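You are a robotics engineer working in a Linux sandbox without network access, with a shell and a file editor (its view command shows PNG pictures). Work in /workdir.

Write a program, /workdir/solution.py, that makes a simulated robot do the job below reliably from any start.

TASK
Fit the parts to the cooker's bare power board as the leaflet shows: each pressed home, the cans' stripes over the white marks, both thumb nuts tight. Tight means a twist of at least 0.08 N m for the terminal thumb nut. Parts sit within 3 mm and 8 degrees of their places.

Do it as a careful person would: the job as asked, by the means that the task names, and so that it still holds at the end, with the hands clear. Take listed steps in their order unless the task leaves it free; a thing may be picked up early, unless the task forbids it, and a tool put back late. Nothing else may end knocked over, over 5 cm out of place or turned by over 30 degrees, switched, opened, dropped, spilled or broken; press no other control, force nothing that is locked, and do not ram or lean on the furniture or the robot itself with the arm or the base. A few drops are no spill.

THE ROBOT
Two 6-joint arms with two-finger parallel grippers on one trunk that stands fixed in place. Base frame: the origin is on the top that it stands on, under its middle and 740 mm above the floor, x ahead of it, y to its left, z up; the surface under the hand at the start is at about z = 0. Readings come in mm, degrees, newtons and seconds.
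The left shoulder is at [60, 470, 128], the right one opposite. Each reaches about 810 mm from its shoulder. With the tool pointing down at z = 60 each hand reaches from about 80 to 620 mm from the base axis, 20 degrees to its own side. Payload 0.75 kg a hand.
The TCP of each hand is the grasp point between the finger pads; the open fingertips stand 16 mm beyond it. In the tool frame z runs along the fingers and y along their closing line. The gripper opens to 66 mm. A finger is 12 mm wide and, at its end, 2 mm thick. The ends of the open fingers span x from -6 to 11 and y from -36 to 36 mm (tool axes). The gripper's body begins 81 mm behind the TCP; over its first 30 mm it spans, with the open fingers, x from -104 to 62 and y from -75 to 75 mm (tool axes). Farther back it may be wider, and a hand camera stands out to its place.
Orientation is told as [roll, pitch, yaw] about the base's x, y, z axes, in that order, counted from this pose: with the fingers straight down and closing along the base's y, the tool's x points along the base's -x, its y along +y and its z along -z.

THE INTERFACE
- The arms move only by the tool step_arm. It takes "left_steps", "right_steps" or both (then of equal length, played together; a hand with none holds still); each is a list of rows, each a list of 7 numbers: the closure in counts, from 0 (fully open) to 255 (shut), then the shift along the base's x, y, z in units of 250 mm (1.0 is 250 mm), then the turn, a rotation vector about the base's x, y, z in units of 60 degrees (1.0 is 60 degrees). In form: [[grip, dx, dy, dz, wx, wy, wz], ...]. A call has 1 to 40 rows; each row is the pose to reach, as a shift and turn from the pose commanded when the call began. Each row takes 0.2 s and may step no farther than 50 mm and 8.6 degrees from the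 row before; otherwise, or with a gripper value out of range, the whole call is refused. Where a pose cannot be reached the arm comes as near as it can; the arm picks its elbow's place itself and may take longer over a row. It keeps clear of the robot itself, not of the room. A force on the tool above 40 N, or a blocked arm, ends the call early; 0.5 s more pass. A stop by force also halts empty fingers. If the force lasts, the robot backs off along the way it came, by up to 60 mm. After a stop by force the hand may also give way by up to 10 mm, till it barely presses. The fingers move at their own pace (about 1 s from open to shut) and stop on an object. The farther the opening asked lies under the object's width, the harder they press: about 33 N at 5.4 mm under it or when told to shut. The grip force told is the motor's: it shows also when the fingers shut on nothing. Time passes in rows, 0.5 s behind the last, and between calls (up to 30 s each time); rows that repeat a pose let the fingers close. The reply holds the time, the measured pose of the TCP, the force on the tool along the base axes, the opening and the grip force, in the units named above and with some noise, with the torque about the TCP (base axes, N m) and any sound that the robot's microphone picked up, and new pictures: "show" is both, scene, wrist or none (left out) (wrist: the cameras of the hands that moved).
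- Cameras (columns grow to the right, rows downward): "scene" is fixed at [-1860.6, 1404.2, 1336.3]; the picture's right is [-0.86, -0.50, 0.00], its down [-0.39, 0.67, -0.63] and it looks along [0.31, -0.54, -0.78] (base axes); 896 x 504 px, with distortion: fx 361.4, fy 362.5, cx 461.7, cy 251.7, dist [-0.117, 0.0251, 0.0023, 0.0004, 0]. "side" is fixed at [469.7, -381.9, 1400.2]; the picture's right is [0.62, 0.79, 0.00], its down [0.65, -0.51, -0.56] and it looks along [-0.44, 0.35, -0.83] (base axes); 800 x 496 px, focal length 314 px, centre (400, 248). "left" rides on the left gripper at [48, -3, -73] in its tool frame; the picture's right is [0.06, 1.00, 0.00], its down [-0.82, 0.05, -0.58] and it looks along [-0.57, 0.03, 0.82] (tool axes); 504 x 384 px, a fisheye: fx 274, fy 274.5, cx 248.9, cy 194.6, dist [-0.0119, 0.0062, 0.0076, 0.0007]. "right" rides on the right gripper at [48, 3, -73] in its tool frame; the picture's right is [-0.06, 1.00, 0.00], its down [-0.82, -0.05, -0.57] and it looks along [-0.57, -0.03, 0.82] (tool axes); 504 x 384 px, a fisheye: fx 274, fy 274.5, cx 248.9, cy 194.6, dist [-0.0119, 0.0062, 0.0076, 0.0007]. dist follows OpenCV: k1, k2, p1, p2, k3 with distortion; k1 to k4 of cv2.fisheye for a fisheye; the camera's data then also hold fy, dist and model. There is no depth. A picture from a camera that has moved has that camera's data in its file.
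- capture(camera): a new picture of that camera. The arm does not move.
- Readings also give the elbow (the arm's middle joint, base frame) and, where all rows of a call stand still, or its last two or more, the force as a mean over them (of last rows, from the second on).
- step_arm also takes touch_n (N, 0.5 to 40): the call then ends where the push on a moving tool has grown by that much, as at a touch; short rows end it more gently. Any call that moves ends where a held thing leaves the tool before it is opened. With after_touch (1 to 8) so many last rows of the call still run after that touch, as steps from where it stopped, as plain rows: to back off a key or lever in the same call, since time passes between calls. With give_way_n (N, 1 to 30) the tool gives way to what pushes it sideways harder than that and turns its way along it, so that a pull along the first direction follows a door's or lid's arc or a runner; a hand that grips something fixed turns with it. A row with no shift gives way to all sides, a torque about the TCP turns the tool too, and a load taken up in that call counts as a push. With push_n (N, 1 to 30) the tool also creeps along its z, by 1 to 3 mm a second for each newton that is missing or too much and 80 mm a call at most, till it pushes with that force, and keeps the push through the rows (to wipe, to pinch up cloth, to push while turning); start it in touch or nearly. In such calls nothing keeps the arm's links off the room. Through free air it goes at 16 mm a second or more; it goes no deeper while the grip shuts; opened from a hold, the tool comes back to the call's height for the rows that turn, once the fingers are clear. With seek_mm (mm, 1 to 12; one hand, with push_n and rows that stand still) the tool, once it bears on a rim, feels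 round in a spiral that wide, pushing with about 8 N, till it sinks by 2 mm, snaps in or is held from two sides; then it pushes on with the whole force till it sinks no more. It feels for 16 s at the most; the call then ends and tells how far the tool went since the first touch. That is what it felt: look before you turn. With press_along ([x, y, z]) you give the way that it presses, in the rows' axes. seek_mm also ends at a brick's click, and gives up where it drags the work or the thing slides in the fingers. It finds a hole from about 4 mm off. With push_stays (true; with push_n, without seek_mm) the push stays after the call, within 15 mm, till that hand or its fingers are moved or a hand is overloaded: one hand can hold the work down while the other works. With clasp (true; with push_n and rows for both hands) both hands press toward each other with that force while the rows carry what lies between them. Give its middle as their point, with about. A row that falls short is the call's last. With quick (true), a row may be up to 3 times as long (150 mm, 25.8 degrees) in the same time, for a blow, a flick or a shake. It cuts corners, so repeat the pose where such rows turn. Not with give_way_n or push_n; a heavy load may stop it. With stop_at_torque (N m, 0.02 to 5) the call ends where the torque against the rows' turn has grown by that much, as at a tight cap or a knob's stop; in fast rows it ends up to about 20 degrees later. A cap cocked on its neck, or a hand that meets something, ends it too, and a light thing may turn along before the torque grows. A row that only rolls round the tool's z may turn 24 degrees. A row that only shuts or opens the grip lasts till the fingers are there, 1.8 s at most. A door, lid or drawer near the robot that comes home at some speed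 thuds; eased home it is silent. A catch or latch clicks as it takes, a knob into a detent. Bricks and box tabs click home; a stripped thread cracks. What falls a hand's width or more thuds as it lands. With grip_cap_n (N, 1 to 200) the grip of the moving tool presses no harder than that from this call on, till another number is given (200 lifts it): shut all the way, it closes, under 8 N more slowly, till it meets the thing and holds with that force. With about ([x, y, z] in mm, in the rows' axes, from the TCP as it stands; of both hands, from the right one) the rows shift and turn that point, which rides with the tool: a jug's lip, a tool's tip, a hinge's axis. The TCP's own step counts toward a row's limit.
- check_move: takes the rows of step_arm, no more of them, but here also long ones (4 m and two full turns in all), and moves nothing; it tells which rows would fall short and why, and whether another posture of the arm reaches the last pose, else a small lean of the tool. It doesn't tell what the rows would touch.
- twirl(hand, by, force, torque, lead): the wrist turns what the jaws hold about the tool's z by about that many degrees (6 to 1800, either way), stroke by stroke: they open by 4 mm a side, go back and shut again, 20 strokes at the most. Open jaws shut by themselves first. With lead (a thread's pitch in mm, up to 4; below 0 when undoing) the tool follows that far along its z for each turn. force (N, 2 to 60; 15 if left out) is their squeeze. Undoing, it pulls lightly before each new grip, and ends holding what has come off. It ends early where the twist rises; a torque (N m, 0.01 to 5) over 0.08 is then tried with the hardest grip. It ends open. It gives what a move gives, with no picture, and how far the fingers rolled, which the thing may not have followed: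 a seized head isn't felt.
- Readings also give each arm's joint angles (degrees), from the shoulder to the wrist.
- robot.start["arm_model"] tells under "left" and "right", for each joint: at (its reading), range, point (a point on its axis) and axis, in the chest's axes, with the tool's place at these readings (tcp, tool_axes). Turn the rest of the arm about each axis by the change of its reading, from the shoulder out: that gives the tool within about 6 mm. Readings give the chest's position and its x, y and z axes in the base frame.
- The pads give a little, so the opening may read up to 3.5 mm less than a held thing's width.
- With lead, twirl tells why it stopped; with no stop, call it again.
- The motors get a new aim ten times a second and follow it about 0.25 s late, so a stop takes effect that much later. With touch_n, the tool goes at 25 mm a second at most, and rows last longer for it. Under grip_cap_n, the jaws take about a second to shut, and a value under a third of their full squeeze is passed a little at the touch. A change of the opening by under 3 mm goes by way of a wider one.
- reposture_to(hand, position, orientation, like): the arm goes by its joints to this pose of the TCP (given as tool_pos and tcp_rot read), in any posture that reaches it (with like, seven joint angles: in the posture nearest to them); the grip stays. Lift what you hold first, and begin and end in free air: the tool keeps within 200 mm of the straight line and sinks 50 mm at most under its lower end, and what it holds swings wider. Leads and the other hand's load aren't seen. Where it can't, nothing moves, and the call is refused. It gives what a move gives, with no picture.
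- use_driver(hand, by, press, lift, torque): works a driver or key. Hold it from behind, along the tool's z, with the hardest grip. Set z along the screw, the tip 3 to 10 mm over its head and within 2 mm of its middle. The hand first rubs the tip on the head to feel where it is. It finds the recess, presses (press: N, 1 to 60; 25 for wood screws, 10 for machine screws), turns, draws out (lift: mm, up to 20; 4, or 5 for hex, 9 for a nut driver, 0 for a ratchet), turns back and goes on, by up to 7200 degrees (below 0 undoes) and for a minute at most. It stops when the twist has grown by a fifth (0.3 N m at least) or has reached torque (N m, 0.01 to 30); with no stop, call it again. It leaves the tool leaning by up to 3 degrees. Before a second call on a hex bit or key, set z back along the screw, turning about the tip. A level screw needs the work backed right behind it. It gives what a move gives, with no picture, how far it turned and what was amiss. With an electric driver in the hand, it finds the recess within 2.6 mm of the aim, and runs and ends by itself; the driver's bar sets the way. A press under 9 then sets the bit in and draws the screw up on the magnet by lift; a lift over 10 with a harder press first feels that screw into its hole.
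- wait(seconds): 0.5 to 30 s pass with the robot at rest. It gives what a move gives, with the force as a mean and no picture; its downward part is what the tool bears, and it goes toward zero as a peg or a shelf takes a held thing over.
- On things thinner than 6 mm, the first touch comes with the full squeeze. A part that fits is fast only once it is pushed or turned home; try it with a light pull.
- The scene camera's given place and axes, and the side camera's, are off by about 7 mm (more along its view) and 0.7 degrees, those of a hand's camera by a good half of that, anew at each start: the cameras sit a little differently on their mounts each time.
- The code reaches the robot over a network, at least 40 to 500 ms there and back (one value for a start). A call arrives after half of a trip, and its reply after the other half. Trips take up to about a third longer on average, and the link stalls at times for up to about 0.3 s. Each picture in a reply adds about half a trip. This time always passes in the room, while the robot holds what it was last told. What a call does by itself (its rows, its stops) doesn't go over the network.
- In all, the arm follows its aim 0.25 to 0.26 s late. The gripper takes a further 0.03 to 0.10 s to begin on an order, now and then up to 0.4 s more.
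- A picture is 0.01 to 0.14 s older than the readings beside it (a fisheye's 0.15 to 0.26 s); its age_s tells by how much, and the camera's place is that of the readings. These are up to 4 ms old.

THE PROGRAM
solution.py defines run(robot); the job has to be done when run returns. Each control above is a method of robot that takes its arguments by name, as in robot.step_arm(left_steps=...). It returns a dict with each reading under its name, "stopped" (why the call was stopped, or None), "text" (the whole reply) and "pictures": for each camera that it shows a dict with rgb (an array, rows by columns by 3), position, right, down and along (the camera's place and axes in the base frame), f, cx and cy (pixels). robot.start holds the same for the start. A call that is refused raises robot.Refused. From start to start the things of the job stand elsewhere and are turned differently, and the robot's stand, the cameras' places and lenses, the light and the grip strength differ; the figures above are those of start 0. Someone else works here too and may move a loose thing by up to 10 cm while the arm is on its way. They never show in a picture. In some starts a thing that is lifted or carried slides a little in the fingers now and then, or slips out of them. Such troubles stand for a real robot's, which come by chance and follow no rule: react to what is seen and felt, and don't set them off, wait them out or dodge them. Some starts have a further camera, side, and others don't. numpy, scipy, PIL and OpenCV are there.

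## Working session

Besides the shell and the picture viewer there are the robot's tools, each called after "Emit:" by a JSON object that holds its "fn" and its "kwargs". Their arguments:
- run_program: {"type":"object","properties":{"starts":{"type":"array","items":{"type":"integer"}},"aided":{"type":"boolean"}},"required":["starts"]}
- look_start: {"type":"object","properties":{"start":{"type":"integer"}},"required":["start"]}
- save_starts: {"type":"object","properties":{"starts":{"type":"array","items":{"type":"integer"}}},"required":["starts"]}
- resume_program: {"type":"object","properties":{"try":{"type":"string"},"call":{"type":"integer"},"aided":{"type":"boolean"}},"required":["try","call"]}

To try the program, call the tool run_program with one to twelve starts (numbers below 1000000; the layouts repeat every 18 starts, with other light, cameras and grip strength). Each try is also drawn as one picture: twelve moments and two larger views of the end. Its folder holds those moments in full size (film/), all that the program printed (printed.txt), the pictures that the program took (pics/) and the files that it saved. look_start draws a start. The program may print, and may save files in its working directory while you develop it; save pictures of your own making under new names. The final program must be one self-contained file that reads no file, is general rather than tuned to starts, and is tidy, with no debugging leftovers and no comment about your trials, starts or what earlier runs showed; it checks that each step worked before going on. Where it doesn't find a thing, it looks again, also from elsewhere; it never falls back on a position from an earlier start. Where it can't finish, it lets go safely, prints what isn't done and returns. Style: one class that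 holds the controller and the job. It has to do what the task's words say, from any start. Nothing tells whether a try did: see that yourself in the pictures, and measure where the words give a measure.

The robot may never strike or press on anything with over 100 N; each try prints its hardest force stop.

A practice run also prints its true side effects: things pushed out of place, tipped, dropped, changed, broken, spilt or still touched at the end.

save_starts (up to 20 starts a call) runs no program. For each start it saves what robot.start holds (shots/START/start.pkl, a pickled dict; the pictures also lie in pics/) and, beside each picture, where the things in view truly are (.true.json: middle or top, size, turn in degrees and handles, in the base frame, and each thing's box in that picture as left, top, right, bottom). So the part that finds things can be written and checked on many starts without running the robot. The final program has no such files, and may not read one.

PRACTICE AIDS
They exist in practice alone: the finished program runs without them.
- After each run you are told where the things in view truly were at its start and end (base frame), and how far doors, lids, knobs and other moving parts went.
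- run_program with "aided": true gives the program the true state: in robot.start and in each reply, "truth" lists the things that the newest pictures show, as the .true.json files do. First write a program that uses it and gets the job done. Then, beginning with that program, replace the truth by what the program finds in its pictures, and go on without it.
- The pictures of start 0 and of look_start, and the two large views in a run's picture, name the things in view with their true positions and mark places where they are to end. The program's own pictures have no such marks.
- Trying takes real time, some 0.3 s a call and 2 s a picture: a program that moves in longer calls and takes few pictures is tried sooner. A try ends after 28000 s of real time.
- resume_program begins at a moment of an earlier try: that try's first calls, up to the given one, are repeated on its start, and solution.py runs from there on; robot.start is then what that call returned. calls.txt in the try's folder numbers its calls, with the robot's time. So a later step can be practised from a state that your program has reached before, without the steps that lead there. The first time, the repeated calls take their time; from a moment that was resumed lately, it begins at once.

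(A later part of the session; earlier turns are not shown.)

View /tmp/o.png

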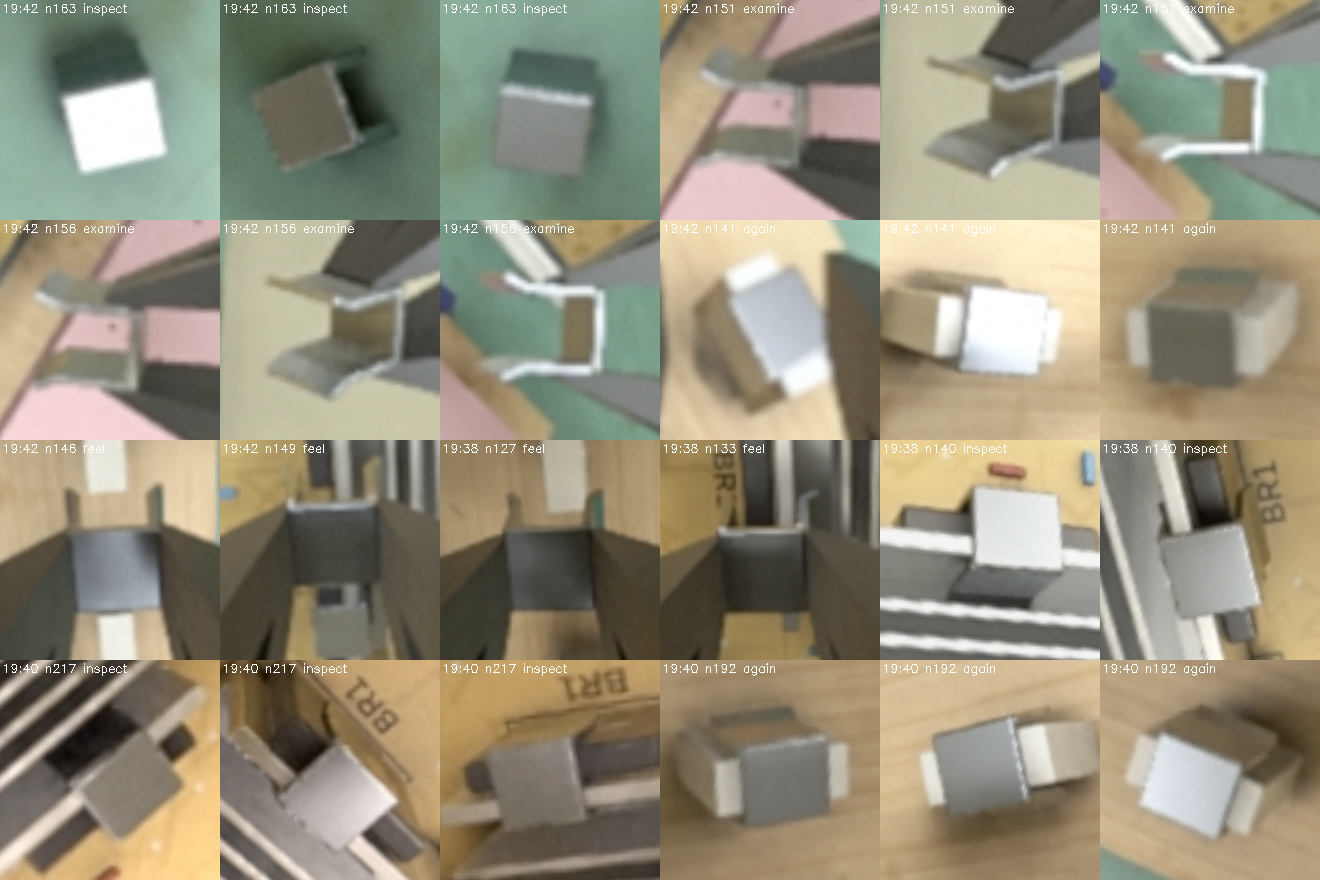

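```bash
cd /workdir/dev; ./L 19:39 232 275 . 'anchor|chain'; echo; ./L 19:45 350 385 . 'anchor|hover|chain'; echo; ./L 19:40 398 425 . 'anchor|hover|chain'; grep -h ' sits ' ../runs/019_*/log.txt | awk '{print $(NF-2),$(NF-1),$NF}' | sed 's/[a-z]*=//g' | awk '{printf "%d/%.2f ",$1,$2}'; timeout 200 python3 nv.py r22 19:39 233 $(./L 19:39 232 275 'sits|inspect' | head -3 | sed -E 's/^n([0-9]+).*/\1.012/') 19:45 $(./L 19:45 350 385 'sits|inspect|feel' | head -4 | sed -E 's/^n([0-9]+).*/\1.012/')
```

```text
n232 #576 ==== fuse t=1702 real=2838
n233 #579 again d[-0.3 -0.3 1.6] r[0 -0.7 -0.1] TRUE[2.3 0.4 -1.8] tilt 15 sc=28 sh=0.74
n234 #579 misfit beside=71.06 above=-25.85 turned=0.69
n236 #581 pregrasp d[0 -0.1 -0.3] r[0 0.1 0.1] TRUE[2.4 0.4 -1.5] tilt 15 sh=0.84 opening=20.20 room=[3.4 3.3 3.8 5.1]
n237 #586 take off=[-0.3 0.3 -0.7] opening=5.00 width=6.20
n238 #588 feel d[0 0 0] r[0 -0.1 -0.2] TRUE[2.4 0.4 -1.9] tilt 15 sc=0 sh=0.58
n241 #589 feel d[0 -0.1 0] r[0 0.4 0.1] TRUE[1.6 2 -1.9] tilt 15 sc=4 sh=0.64
n242 #589 hover miss=[0.5 0.1 28.4]
n244 #592 feel d[0 0.1 0] r[0 0 0.1] TRUE[1.9 1.4 -1.9] tilt 15 sc=8 sh=0.74
n245 #592 hover miss=[0.4 -0.7 0.3]
n247 #594 feel d[0 0 0] r[0 0.1 0] TRUE[2 2.1 -1.9] tilt 15 sc=9 sh=0.76
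n248 #594 hover miss=[0.2 -0.5 0.3]
n249 #595 push force=3 off=[-0.2 -0.1 0.8] F=[-0.4 -0.2 6.5]
n250 #596 push force=8 off=[0 0.1 -0.4] F=[-1.3 1.5 9.5]
n251 #597 push force=13 off=[0 0.5 -2.6] sounds=snap F=[2.2 -1.9 10.3]
n254 #602 sits d[-0.7 -0.1 -3.1] r[-0.1 0 -0.1] TRUE[2.2 2.7 -0.6] tilt 15 sc=31 sh=0.85 flipped=31.54
n258 #605 inspect at[158.4 105.5 50.6] up[0 0 1] TRUE[2.6 2.5 -1.6] tilt 15 sc=11 sh=0.76 lead=inf
n259 #605 misfit beside=0.96 above=-2.05 turned=0.24
n260 #611 push force=3 off=[-0.3 0 -0.4] F=[1.2 -3 5.6]
n261 #612 push force=8 off=[-0.6 1.2 -4] F=[0.9 -3 5.5]
n262 #614 pressed home height=-4.04 fast=False
n266 #617 again d[0.3 0.3 -1.3] r[0 1.3 -0.3] TRUE[2.3 2.7 -0.3] tilt 15 sc=11 sh=0.85
n267 #617 misfit beside=0.68 above=-3.36 turned=1.27
n269 #619 pregrasp d[-0.9 -0.1 -0.1] r[0 0 -0.7] TRUE[2.5 1.9 -0.2] tilt 15 sh=0.92 opening=20.20 room=[2.9 2.4 3.8 4.3]
n270 #623 take off=[0.5 0.1 -0.8] opening=5.00 width=6.20
! #624 l pick/slide heard: pop
n271 #625 feel d[0.3 0.1 0.2] r[0 -0.9 0.2] TRUE[1.5 1.7 -0.8] tilt 15 sc=6 sh=0.71
n274 #626 feel d[0 0 0] r[0 -0.2 -0.1] TRUE[2 2.5 0] tilt 15 sc=5 sh=0.68
n275 #626 hover miss=[-0.3 -2.1 26.8]

n350 #774 ==== fuse t=2266 real=3351
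n351 #777 again d[-0.3 0.2 0.4] r[0 -0.5 0.2] TRUE[5.7 -0.2 -0.6] tilt 15 sc=23 sh=0.76
n352 #777 misfit beside=70.92 above=-26.59 turned=0.39
n354 #779 pregrasp d[-1.1 0.7 -0.3] r[0 0.1 -0.3] TRUE[5 -1.4 -0.3] tilt 15 sh=0.80 opening=20.20 room=[3.1 3.1 3.5 4.8]
n355 #787 take off=[-0.4 0.1 -1] opening=5.00 width=6.20
n356 #789 feel d[0.9 -0.1 0.4] r[0 1.2 -0.1] TRUE[6 -0.2 -0.8] tilt 14 sc=-2 sh=0.48
n359 #791 feel d[0.1 -0.3 0] r[0 -1.2 -1] TRUE[5.6 0.4 -0.8] tilt 14 sc=4 sh=0.63
n362 #797 feel d[0 -0.1 0] r[0 -0.1 -1.2] TRUE[6.2 0.1 -0.9] tilt 15 sc=6 sh=0.70
n364 #798 push force=3 off=[0.7 0.9 1.9] F=[1.9 -2 8.1]
n365 #799 push force=8 off=[0.5 1 1.3] F=[0.8 1.5 9.2]
n366 #800 push force=13 off=[0.5 1 0.8] F=[2 -4.1 13.3]
n367 #801 push force=17 off=[0.6 1.2 -1.5] F=[1.1 -1.3 13.1]
n368 #802 push force=21 off=[0.6 1.2 -2.2] F=[3.6 -6.4 21.8]
n369 #803 push force=25 off=[0.6 1.3 -2.7] F=[-0.4 2.3 18.3]
n373 #809 inspect at[254.7 58.8 50.4] up[0 0 1] TRUE[6.3 -0.8 0.6] tilt 18 sc=4 sh=0.78 lead=inf
n374 #809 misfit beside=1.53 above=-1.76 turned=1.76
n375 #816 push force=3 off=[0 -0.5 1.1] F=[0.3 -1.6 5.3]
n376 #817 push force=8 off=[-0.2 0.1 -1.3] F=[-0.5 -1.8 7.8]
n377 #818 push force=13 off=[-0.3 0.2 -1.5] F=[-0.8 0.1 10.5]
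n378 #819 push force=17 off=[-0.5 0.2 -1.7] F=[-2 2.9 13.6]
n379 #820 push force=21 off=[-0.4 0.3 -1.8] F=[-3.1 4 16.2]
n380 #821 push force=25 off=[-0.4 0.3 -1.9] F=[-3.8 7.4 17.7]
n381 #823 pressed home height=-1.88 fast=False
n385 #826 again d[-0.1 0 0.1] r[0 -1.9 0.5] TRUE[6.4 -0.7 0.5] tilt 16 sc=8 sh=0.79

n398 #1117 ==== fuse t=3299 real=4859
n399 #1120 again d[0.2 0 0.3] r[-0.1 0.7 0] TRUE[-1.5 0.4 -0.7] tilt 15 sc=23 sh=0.75
n400 #1120 misfit beside=71.10 above=-26.56 turned=0.90
n402 #1123 pregrasp d[0.8 0.6 -0.2] r[0 -0.1 -0.4] TRUE[-2.2 1.2 -0.5] tilt 15 sh=0.66 opening=20.20 room=[1.7 1.7 1.7 1.7]
n403 #1136 take off=[-0.1 -0.2 0] opening=5.10 width=6.20
n404 #1138 feel d[0.3 -0.3 -0.3] r[0.1 -0.2 0.4] TRUE[-1.6 1 0] tilt 14 sc=30 sh=0.80
n407 #1139 feel d[0.1 0.1 0] r[0 -0.2 0.2] TRUE[-1.5 1.9 0] tilt 15 sc=29 sh=0.82
n410 #1144 feel d[0 0 0] r[0 0.3 0.2] TRUE[-2.2 2 0.1] tilt 15 sc=16 sh=0.72
n413 #1154 feel d[0 -0.1 0] r[0 -0.1 0.1] TRUE[-1.1 1.9 0.3] tilt 15 sc=19 sh=0.74
n416 #1159 feel d[0 0.1 0] r[0 0.3 0] TRUE[-1.9 1.7 -0.6] tilt 15 sc=16 sh=0.74
n418 #1160 push force=3 off=[0.6 0.2 2.4] F=[-1.8 -10.3 -0.1]
n419 #1161 push force=8 off=[-0.2 -0.5 -0.1] F=[-2.4 -14.4 1.6]
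n420 #1162 push force=13 off=[-0.2 -0.6 -1.2] F=[-2.1 -10.2 5.9]
n421 #1163 push force=17 off=[-0.2 -0.7 -3.2] sounds=snap F=[0.5 2.7 8.8]
n424 #1169 sits d[0.6 -0.2 -3] r[0 -0.5 -0.4] TRUE[-1.5 1.6 -0.3] tilt 15 sc=27 sh=0.84 flipped=27.96
4/0.66 7/0.75 386/0.84 14/0.53 30/0.74 35/0.77 59/0.83 23/0.83 71/0.76 56/0.80 40/0.81 35/0.80 65/0.82 51/0.79 214/0.75 73/0.70 112/0.79 7/0.77 6/0.74 458/0.88 32/0.72 34/0.75 15/0.67 33/0.76 61/0.84 31/0.85 30/0.84 30/0.85 82/0.80 33/0.85 47/0.84 36/0.82 58/0.80 53/0.81 230/0.76 71/0.76 97/0.81 -3/0.75 7/0.73 461/0.87 31/0.73 9/0.69 36/0.77 59/0.83 27/0.84 25/0.83 17/0.84 74/0.76 32/0.84 46/0.82 39/0.81 65/0.78 50/0.77 230/0.75 46/0.75 120/0.78 1/0.70 -2/0.66 337/0.84 34/0.73 6/0.65 5/0.66 61/0.82 29/0.82 67/0.70 29/0.83 32/0.79 35/0.79 61/0.79 40/0.73 216/0.78 79/0.74 40/0.67 15/0.69 360/0.77 16/0.60 22/0.69 26/0.71 59/0.82 24/0.82 80/0.78 53/0.71 39/0.79 40/0.82 67/0.78 39/0.77 208/0.75 48/0.68 66/0.61 15/0.68 7/0.66 367/0.79 22/0.69 8/0.68 35/0.77 56/0.77 19/0.77 64/0.73 39/0.86 31/0.77 55/0.75 46/0.76 214/0.74 56/0.60 102/0.74 7/0.72 26/0.76 321/0.80 30/0.69 10/0.70 29/0.72 54/0.83 113/0.76 18/0.69 20/0.69 17/0.65 38/0.81 39/0.82 65/0.79 36/0.74 166/0.74 193/0.77 99/0.70 3/0.74 5/0.67 377/0.87 28/0.70 29/0.75 18/0.71 37/0.78 59/0.81 29/0.79 73/0.77 60/0.82 43/0.85 56/0.77 42/0.77 212/0.75 33/0.69 123/0.79 
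```

View /tmp/o.png

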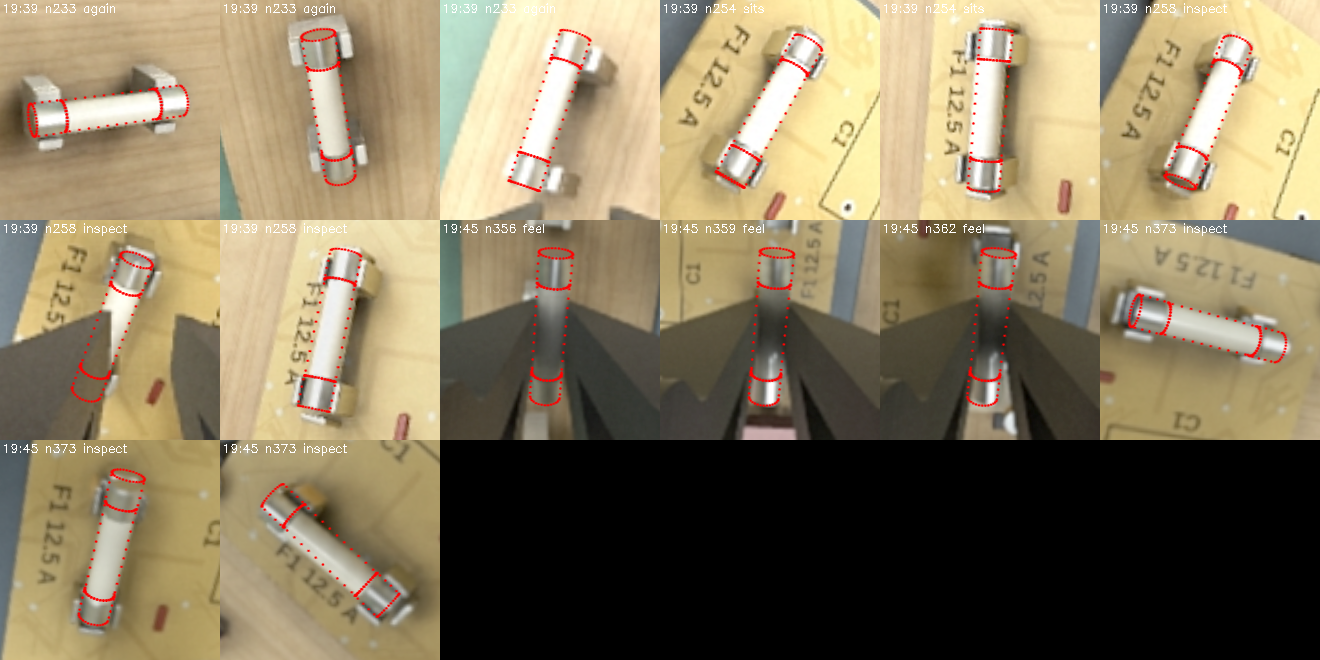

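```bash
cd /workdir; ls; wc -l src/*.py; ls dev; ls runs | tail -30
```

```text
dev
pics
runs
shots
solution.py
src
start0
    16 src/00_head.py
   177 src/10_geometry.py
   157 src/20_kit.py
   109 src/25_hand.py
   146 src/30_board.py
   302 src/35_parts.py
   102 src/40_grasps.py
   395 src/50_control.py
   127 src/55_search.py
    87 src/58_plan.py
   265 src/60_handling.py
    96 src/70_job.py
  1979 total
L
__pycache__
build.py
crops.py
dbg.py
dims.py
e0.py
e1.py
e2.py
e3.py
e4.py
e5.py
e6.py
ed.py
fake.py
fit.sh
fitk.py
full.py
ld.py
m1.py
mk_scene.py
mock.py
mont.py
mos.py
ms.sh
nv.py
ov.py
p1.txt
p2.txt
plot.py
pv.py
r_fit.py
scenes.pkl
sfm.py
show.py
sm.py
sur.sh
t_cal.py
t_cal2.py
t_cal3.py
t_cal4.py
t_cal5.py
t_fit.py
t_none.py
t_plan.py
t_sur.py
t_tip.py
t_tip2.py
t_tr.py
xk.py
xv.py
z.py
016_start28
016_start33
017_start33
018_start33
019_start38
019_start39
019_start40
019_start42
019_start43
019_start44
019_start45
019_start47
m_start20
m_start21
m_start22
m_start23
m_start24
m_start25
m_start26
m_start27
m_start28
m_start29
m_start30
m_start31
m_start32
m_start33
m_start34
m_start35
m_start36
m_start37
```

```bash
cd /workdir; cat src/00_head.py src/10_geometry.py src/20_kit.py
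```

```text
"""Fits the parts to the cooker's power board, in the order of the leaflet.

Lengths are in mm and angles in degrees; a pose is a 4 x 4 matrix.  The board's
frame has x along the board's long side, y towards the heat sink and z = 0 on
the bench.  A part's frame has its origin under the middle of its body and is
parallel to the board's frame once the part is fitted.
"""
from itertools import compress, islice, product
from types import SimpleNamespace as Record

import cv2
import numpy as np
from scipy import ndimage
from scipy.spatial import ConvexHull
from scipy.spatial.transform import Rotation

# ------------------------------------------------------------------ geometry

X, Y, Z = range(3)
EYE = np.eye(3)
DOWN = np.diag([-1.0, 1.0, -1.0])


def turn(axis, degrees):
    """Rotation matrices about a coordinate axis."""
    angle = np.radians(degrees)
    i, j = (axis + 1) % 3, (axis + 2) % 3
    R = np.zeros(np.shape(angle) + (3, 3))
    R[..., axis, axis] = 1
    R[..., i, i] = R[..., j, j] = np.cos(angle)
    R[..., j, i] = np.sin(angle)
    R[..., i, j] = -R[..., j, i]
    return R


def spin(vector):
    """Rotation matrices of rotation vectors."""
    return Rotation.from_rotvec(vector, degrees=True).as_matrix()


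def spin_vector(R):
    return Rotation.from_matrix(R).as_rotvec(degrees=True)


def pose(R=EYE, p=(0, 0, 0)):
    T = np.zeros(np.broadcast_shapes(np.shape(R)[:-2], np.shape(p)[:-1]) + (4, 4))
    T[..., :3, :3], T[..., :3, 3], T[..., 3, 3] = R, p, 1
    return T


def shift(x=0.0, y=0.0, z=0.0):
    return pose(EYE, np.stack(np.broadcast_arrays(x, y, z), -1))


def inverse(T):
    R = T[..., :3, :3].swapaxes(-1, -2)
    return pose(R, -(R @ T[..., :3, 3:])[..., 0])


def apply(T, points):
    """Points (n x 3) as seen from the frame that the poses T are given in."""
    return np.asarray(points) @ T[..., :3, :3].swapaxes(-1, -2) + T[..., None, :3, 3]


def norm(vectors):
    return np.sqrt(np.einsum('...i,...i', vectors, vectors))


def unit(vectors):
    return vectors / (norm(vectors)[..., None] + 1e-12)


def bearing(vectors):
    return np.degrees(np.arctan2(vectors[..., Y], vectors[..., X]))


def wrap(degrees):
    return (degrees + 180) % 360 - 180


# ---------------------------------------------------------------- kinematics

UPPER_ARM, FOREARM, HAND = np.array([59.55, 0, 300]), 300.0, 199.7
WRIST_TO_TOOL = turn(Y, 90)
JOINT_MIN = np.array([-170, -99, 33, -170, 14, -169])
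JOINT_MAX = np.array([170, 65, 172, 170, 121, 169])


def links(arm, q):
    """Poses of the six links, each at its joint, and of the tool."""
    q = np.moveaxis(q * arm.sense, -1, 0)
    waist = turn(Z, q[0])
    upper = waist @ turn(Y, q[1])
    fore = upper @ turn(Y, q[2] - 90)
    rolled = fore @ turn(X, q[3])
    bent = rolled @ turn(Y, q[4])
    hand = bent @ turn(X, q[5])
    elbow = arm.shoulder + upper @ UPPER_ARM
    wrist = elbow + fore[..., X] * FOREARM
    return [pose(waist, arm.shoulder), pose(upper, arm.shoulder), pose(fore, elbow),
            pose(rolled, wrist), pose(bent, wrist), pose(hand, wrist),
            pose(hand @ WRIST_TO_TOOL, wrist + hand[..., X] * HAND)]


def forward(arm, q):
    return links(arm, q)[-1]


def backward(arm, T):
    """Joint angles for tool poses, the elbow up and the wrist not flipped; NaN where the arm is too short."""
    wrist = T[..., :3, 3] - T[..., :3, Z] * HAND - arm.shoulder
    upper, span = norm(UPPER_ARM), norm(wrist)
    span = np.where((span > 100) & (span < upper + FOREARM - 2), span, np.nan)
    rise = np.degrees(np.arcsin(wrist[..., Z] / span))
    lift = np.degrees(np.arccos((upper ** 2 + span ** 2 - FOREARM ** 2) / (2 * upper * span)))
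    dip = np.degrees(np.arccos((FOREARM ** 2 + span ** 2 - upper ** 2) / (2 * FOREARM * span))) - rise
    q0 = bearing(wrist)
    q1 = 90 - rise - lift - np.degrees(np.arctan2(UPPER_ARM[X], UPPER_ARM[Z]))
    M = (turn(Z, q0) @ turn(Y, dip)).swapaxes(-1, -2) @ T[..., :3, :3] @ WRIST_TO_TOOL.T
    q3 = np.degrees(np.arctan2(M[..., 1, 0], -M[..., 2, 0]))
    q4 = np.degrees(np.arccos(np.clip(M[..., 0, 0], -1, 1)))
    q5 = np.degrees(np.arctan2(M[..., 0, 1], M[..., 0, 2]))
    return np.stack([q0, q1, dip + 90 - q1, q3, q4, q5], -1) * arm.sense


def within_limits(q, margin=0):
    """Whether the joints are in their ranges, and the elbow does not stick out over the bench's end."""
    overhang = -np.sin(np.radians(q[..., 0])) * np.sin(np.radians(q[..., 1])) * UPPER_ARM[Z]
    return ((q > JOINT_MIN + margin) & (q < JOINT_MAX - margin)).all(-1) & (overhang < 115 - margin)


def jacobian(arm, q, point):
    """Motion of a point of the hand (mm; rows 0 to 2) and its turn for a degree of each joint."""
    frames = links(arm, q)[:6]
    axes = np.array([T[:3, axis] for T, axis in zip(frames, (Z, Y, Y, X, Y, X))]) * arm.sense[:, None]
    levers = point - np.array([T[:3, 3] for T in frames])
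    return np.vstack([np.radians(np.cross(axes, levers)).T, axes.T])


def weight_torques(arm, q):
    """Rough torques (N m) of the arm's own weight about its joints."""
    frames = links(arm, q)
    masses = ((1, 0.79, UPPER_ARM * 0.7), (2, 0.74, (186, 0, 0)), (4, 0.12, (47, 0, 0)), (5, 0.85, (105, 0, 18)))
    torques = np.zeros(np.shape(q))
    for link, mass, centre in masses:
        centre = apply(frames[link], [centre])[..., 0, :]
        for joint, axis in enumerate((Z, Y, Y, X, Y, X)[:link + 1]):
            a, lever = frames[joint][..., :3, axis], centre - frames[joint][..., :3, 3]
            torques[..., joint] += 0.00981 * mass * (a[..., Y] * lever[..., X] - a[..., X] * lever[..., Y])
    return torques * arm.sense


# -------------------------------------------------------------------- lenses

def distortion(lens, angle):
    k, a = lens.dist, angle * angle
    return 1 + a * (k[0] + a * (k[1] + a * (k[2] + a * k[3])))


def to_pixels(lens, points):
    """Pixels of points that are given in a fisheye camera's frame."""
    radius = np.hypot(points[..., X], points[..., Y]) + 1e-9
    angle = np.arctan2(radius, points[..., Z])
    return points[..., :2] * (angle * distortion(lens, angle) / radius)[..., None] * lens.focal + lens.centre


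def to_rays(lens, pixels):
    plane = (np.asarray(pixels) - lens.centre) / lens.focal
    angle = radius = norm(plane) + 1e-9
    for _ in range(5):
        angle = radius / distortion(lens, angle)
    return np.concatenate([plane * (np.sin(angle) / radius)[..., None], np.cos(angle)[..., None]], -1)


def project(view, points):
    return to_pixels(view.lens, (points - view.pose[:3, 3]) @ view.pose[:3, :3])


def on_level(view, pixels, z):
    """Where the rays of pixels meet the level z."""
    rays = to_rays(view.lens, pixels) @ view.pose[:3, :3].T
    return view.pose[:3, 3] + rays * (z - view.pose[Z, 3]) / np.minimum(rays[..., Z:], -0.05)


def sample(image, pixels):
    """An image's values at pixels of any shape, interpolated; zero outside."""
    flat = pixels.reshape(-1, 2).astype(np.float32)
    count = len(flat)
    flat = np.concatenate([flat, np.zeros((512 - count % 512, 2), np.float32)]).reshape(-1, 512, 2)
    values = cv2.remap(image, flat, None, cv2.INTER_LINEAR)
    return values.reshape((-1,) + image.shape[2:])[:count].reshape(pixels.shape[:-1] + image.shape[2:])


# ------------------------------------------------------------------- the kit

PLANK_Z, FOAM_Z, BOARD_Z = 12.0, 21.0, 42.0
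PIN = 7.0
POSTS, POST_Z, STUD_Z = [(87, 8), (87, -44)], 56.0, 64.0
FUSE_CLIPS = [(-84.5, -52), (-59.5, -52)]
STANDS, FUSE_RESTS = [(20, -119), (70, -119)], [(-62.5, -120), (-37.5, -120)]

# Each paint's colour in full light, its darkest and brightest shade, and the most white that it mirrors.
PAINTS = {
    'black': ((60, 56, 51), 0.2, 1.4, 170), 'navy': ((58, 62, 118), 0.25, 1.2, 130),
    'blue': ((85, 145, 230), 0.2, 1.1, 170), 'brown': ((125, 72, 48), 0.3, 1.1, 130),
    'yellow': ((232, 190, 36), 0.3, 1.15, 130), 'brass': ((225, 165, 45), 0.2, 1.2, 110),
    'copper': ((150, 70, 28), 0.1, 1.2, 60), 'green': ((85, 170, 88), 0.25, 1.1, 70),
    'white': ((230, 222, 212), 0.35, 1.2, 0), 'metal': ((215, 203, 186), 0.12, 1.5, 60),
    'mat': ((102, 140, 112), 0.2, 1.35, 130), 'wood': ((220, 176, 124), 0.2, 1.25, 110),
    'foam': ((225, 170, 166), 0.25, 1.2, 90), 'board': ((224, 186, 100), 0.3, 1.2, 220),
    'slate': ((78, 86, 94), 0.3, 1.3, 90), 'fins': ((215, 203, 186), 0.12, 1.5, 60)}
PAINT = {name: index for index, name in enumerate(PAINTS)}


def box(size, z=0.0, y=0.0):
    return np.array(list(product((-0.5, 0.5), (-0.5, 0.5), (0, 1)))) * size + (0, y, z)


def drum(profile, axis=Z, z=0.0, angles=np.arange(0, 360, 12)):
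    """Corners of a turned shape; its profile lists diameters and their places along the axis."""
    rings = [(turn(Z, angles) @ (diameter / 2, 0, along)) for diameter, along in profile]
    return np.roll(np.vstack(rings), axis - Z, axis=1) + (0, 0, z)


def solid(paint, corners):
    hull = ConvexHull(corners)
    return Record(paint=PAINT[paint], hull=hull, planes=np.unique(hull.equations.round(5), axis=0))


def cast(solids, origins, ways):
    """For each ray: how far it goes to the first solid, and that solid's normal and paint there."""
    reach, normals, paints = np.full(len(origins), np.inf), np.zeros(origins.shape), np.zeros(len(origins), int)
    for s in solids:
        slope = ways @ s.planes[:, :3].T + 1e-9
        t = -(origins @ s.planes[:, :3].T + s.planes[:, 3]) / slope
        entering, leaving = np.where(slope < 0, t, -np.inf), np.where(slope > 0, t, np.inf).min(1)
        hit = (np.maximum(entering.max(1), 0) < leaving) & (entering.max(1) < reach)
        reach[hit], normals[hit], paints[hit] = entering[hit].max(1), s.planes[entering[hit].argmax(1), :3], s.paint
    return reach, normals, paints


def skin_of(solids, low, high, count):
    """Points all over some solids, with paints and with normals as long as the areas they stand for."""
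    cells = np.maximum(np.round((high - low) * count / np.cbrt(np.prod(high - low))), 3).astype(int)
    step, pieces = (high - low) / cells, []
    for axis, sign in product((X, Y, Z), (-1, 1)):
        lines = [low[i] + step[i] * (np.arange(cells[i]) + 0.5) if i != axis else [-99.0 * sign] for i in range(3)]
        origins, way = np.array(list(product(*lines))), EYE[axis] * sign
        reach, normals, paints = cast(solids, origins, way[None])
        hit = np.isfinite(reach)
        areas = abs(normals[hit, axis:axis + 1]) * np.prod(step) / step[axis]
        pieces.append((origins[hit] + reach[hit, None] * way, normals[hit] * areas, paints[hit]))
    points, normals, paints = map(np.concatenate, zip(*pieces))
    return Record(points=np.float32(points), normals=np.float32(normals), paints=paints)


def outline_of(solids, wires, spacing):
    """Short strokes along the edges of some solids and along thin wires."""
    edges = [(a, b, np.zeros((2, 3))) for a, b in np.reshape(wires, (-1, 2, 3))]
    for hull in (s.hull for s in solids if s.paint != PAINT['fins']):
        for face, corner in product(range(len(hull.simplices)), range(3)):
            normals = hull.equations[[face, hull.neighbors[face, corner]], :3]
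            if face < hull.neighbors[face, corner] and normals[0] @ normals[1] < 0.999:
                edges.append((*hull.points[np.delete(hull.simplices[face], corner)], normals))
    strokes = []
    for a, b, normals in edges:
        count = int(np.ceil(norm(b - a) / (spacing if norm(b - a) > PIN else 1.5)))
        strokes += [(a + (b - a) * (i + 0.5) / count, (b - a) / count, normals) for i in range(count)]
    points, ways, normals = map(np.array, zip(*strokes))
    return Record(points=points, ways=ways, normals=normals, wire=~normals.any((1, 2)),
                  sharp=(normals[:, 0] * normals[:, 1]).sum(1) < 0.6)


def kind_of(name, places, solids, grips, pins=(), either_way=True, ribs=(), seat=BOARD_Z, rests=(), entry=PIN, faint=False):
    """A kind of part.  Its first solid has its most telling paint; rests are the spots on the plank that are made for it."""
    paints, solids = [paint for paint, _ in solids], [solid(*each) for each in solids]
    corners = np.vstack([s.hull.points for s in solids])
    low, high = corners.min(0), corners.max(0)
    wires = [((x, y, -0.8), (x, y, 0.8 - PIN)) for x, y in pins] + list(ribs)
    skins = [skin_of(solids, low, high, count) for count in (6, 16)]
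    tips = [(x, y, z) for x, y in pins for z in (-PIN, -PIN / 2, -1.2)]
    points = np.vstack([skins[0].points[::3], *tips, *(s.hull.points[::1 + len(s.hull.points) // 30] for s in solids)])
    return Record(name=name, places=places, seat=seat, rests=rests, solids=solids, paints=paints, pins=list(pins),
                  grips=grips, round=grips[0].axis is None, either_way=either_way, size=high - low,
                  faint=faint, entry=entry,
                  middle=(low + high) / 2, radius=norm(high - low) / 2, low=low - (0, 0, PIN * bool(pins)), high=high,
                  outline=outline_of(solids, wires, norm(high - low) / 16), skins=skins, points=points)


def grip(axis, width, x=(0,), y=(0,), z=(0,)):
    """Where the pads may meet on a part, closing along an axis of it or, with None, along any diameter."""
    return Record(axis=axis, width=width, pads=np.array(list(product(x, y, z)), float))


def row(*xs, y=0.0):
    return [(x, y) for x in xs]


def brick(paint, length, width, height):
    x, z = (5 - length / 2, 0, length / 2 - 5), (4.5, height / 2, height - 4.5)
    y = (4 - width / 2, 0, width / 2 - 4) if width > 10 else (0,)
    return ([(paint, box((length, width, height)))],
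            [grip(X, length, y=y, z=z), grip(Y, width, x=x, z=z), grip(Z, height, y=y, z=(height / 2,))])


def can(paint, diameter, height):
    stripe = drum([(diameter + 0.1, 0), (diameter + 0.1, height + 0.05)], angles=np.arange(144, 217, 12))
    return ([(paint, drum([(diameter, 0), (diameter, height)])), ('white', stripe),
             ('black', drum([(diameter - 1, -0.05), (diameter - 1, 2)])),
             ('metal', drum([(0.7 * diameter, height - 2), (0.7 * diameter, height + 0.05)]))],
            [grip(None, diameter, z=(3.5, height / 2, height - 3.5))])


RING = [(20 + 11 * np.cos(a), 5.6 * np.sin(a)) for a in np.linspace(-1.5, 1.5, 7)]
KINDS = {kind.name: kind for kind in (
    kind_of('rectifier', [(48, 29.2)], *brick('black', 30, 5, 22), row(-12, -4, 4, 12), rests=[(175, 25, 32)]),
    kind_of('transistor', [(8, 29.2)], *brick('black', 16, 5, 22), row(-5.4, 0, 5.4), rests=[(235, -85, 32)]),
    kind_of('heat sink', [(30, 47)],
            [('fins', box((75.9, 19, 23.8), y=4.9)), ('metal', box((76, 30, 3))), ('metal', box((76, 3, 24), y=-13.5)),
             ('metal', box((76, 1.2, 24), y=14.4))],
            [grip(Y, 30, x=(-24, -5.5, 10, 24), z=(5, 12, 20.5)), grip(Y, 19.6, x=(-4,), y=(5.2,), z=(22,)),
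             grip(Z, 24, x=(-16, -4, 8), y=(-9, 0, 9), z=(12,))],
            row(-30, 22, y=5), either_way=False, ribs=[((-37, y, 23.9), (37, y, 23.9)) for y in (-4, 0.6, 5.2, 9.8)]),
    kind_of('clip', [(48, 30.85), (8, 30.85)], [('metal', box((13, 12, 14.5)))], [grip(Y, 12, z=(13,))],
            seat=53, entry=13, rests=[(x, y, 26.2) for x, y in STANDS], faint=True),
    kind_of('nut', POSTS, [('brass', drum([(16, 3), (16, 11)])), ('brass', drum([(10, 0), (10, 4)])),
                           ('copper', drum([(5.4, 4), (5.4, 11.05)]))], [grip(None, 16, z=(7,))], seat=POST_Z, entry=STUD_Z - POST_Z),
    kind_of('varistor', [(-28, -52)],
            [('blue', drum([(14.5, -2.6), (15.6, -1.5), (15.6, 1.5), (14.5, 2.6)], Y, 9.5)), ('blue', box((10, 4, 4)))],
            [grip(Y, 5, x=(-3.5, 0, 3.5), z=(6, 12)), grip(X, 16, z=(9.5,))], row(-3.75, 3.75), rests=[(-240, -30, 29.7)]),
    kind_of('fuse', [(-72, -52)],
            [('white', drum([(6.2, -10), (6.2, 10)], X, 3.2))] + [('metal', drum([(6.4, x), (6.4, x + 6)], X, 3.2)) for x in (-16, 10)],
            [grip(Y, 6.2, z=(3.2, 4.5))], seat=48.8, rests=[(*np.mean(FUSE_RESTS, 0), 24.8)], faint=True),
    kind_of('transformer', [(6, -14)],
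            [('green', box((10, 14, 10.3), 4.2)), ('black', box((18.4, 16, 2.5))), ('black', box((19, 7, 15), 2))],
            [grip(X, 19, z=(4, 8.5, 13)), grip(Y, 14, z=(10.5,))], row(-6, 6, y=-5) + row(-6, 6, y=5)),
    kind_of('buzzer', [(43, -12)], [('black', drum([(14, 0), (14, 10)]))], [grip(None, 14, z=(2.5, 5, 7.5))], row(-3.8, 3.8)),
    kind_of('blue can', [(8, -50), (41, -50)], *can('navy', 12.5, 20), row(-2.5, 2.5), either_way=False),
    kind_of('brown can', [(-32, -20)], *can('brown', 16, 25), row(-3.75, 3.75), either_way=False),
    kind_of('yellow box', [(-78, -18)], *brick('yellow', 31, 13, 22), row(-13.5, 13.5)),
    kind_of('blue box', [(-45, 14)], *brick('blue', 36, 14, 25), row(-15, 15)),
    kind_of('black box', [(-45, 50)], *brick('black', 36, 17, 27), row(-15, 15)),
    kind_of('choke', [(-87, 32)], [('copper', drum(RING, X, 18.6, np.arange(0, 360, 15))), ('black', box((14, 26, 3)))],
            [grip(Y, 31, x=(-1.5, 1.5), z=(18.6,)), grip(X, 11.5, z=(28.5,)), grip(X, 11.5, y=(-10, 10), z=(18.6,))],
            [(0, -9), (0, 9)]),
)}
SEARCH_ORDER = ['fuse', 'clip', 'varistor', 'rectifier', 'transistor', 'blue box', 'yellow box', 'choke', 'heat sink',
                'brown can', 'black box', 'transformer', 'blue can', 'nut', 'buzzer']
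```

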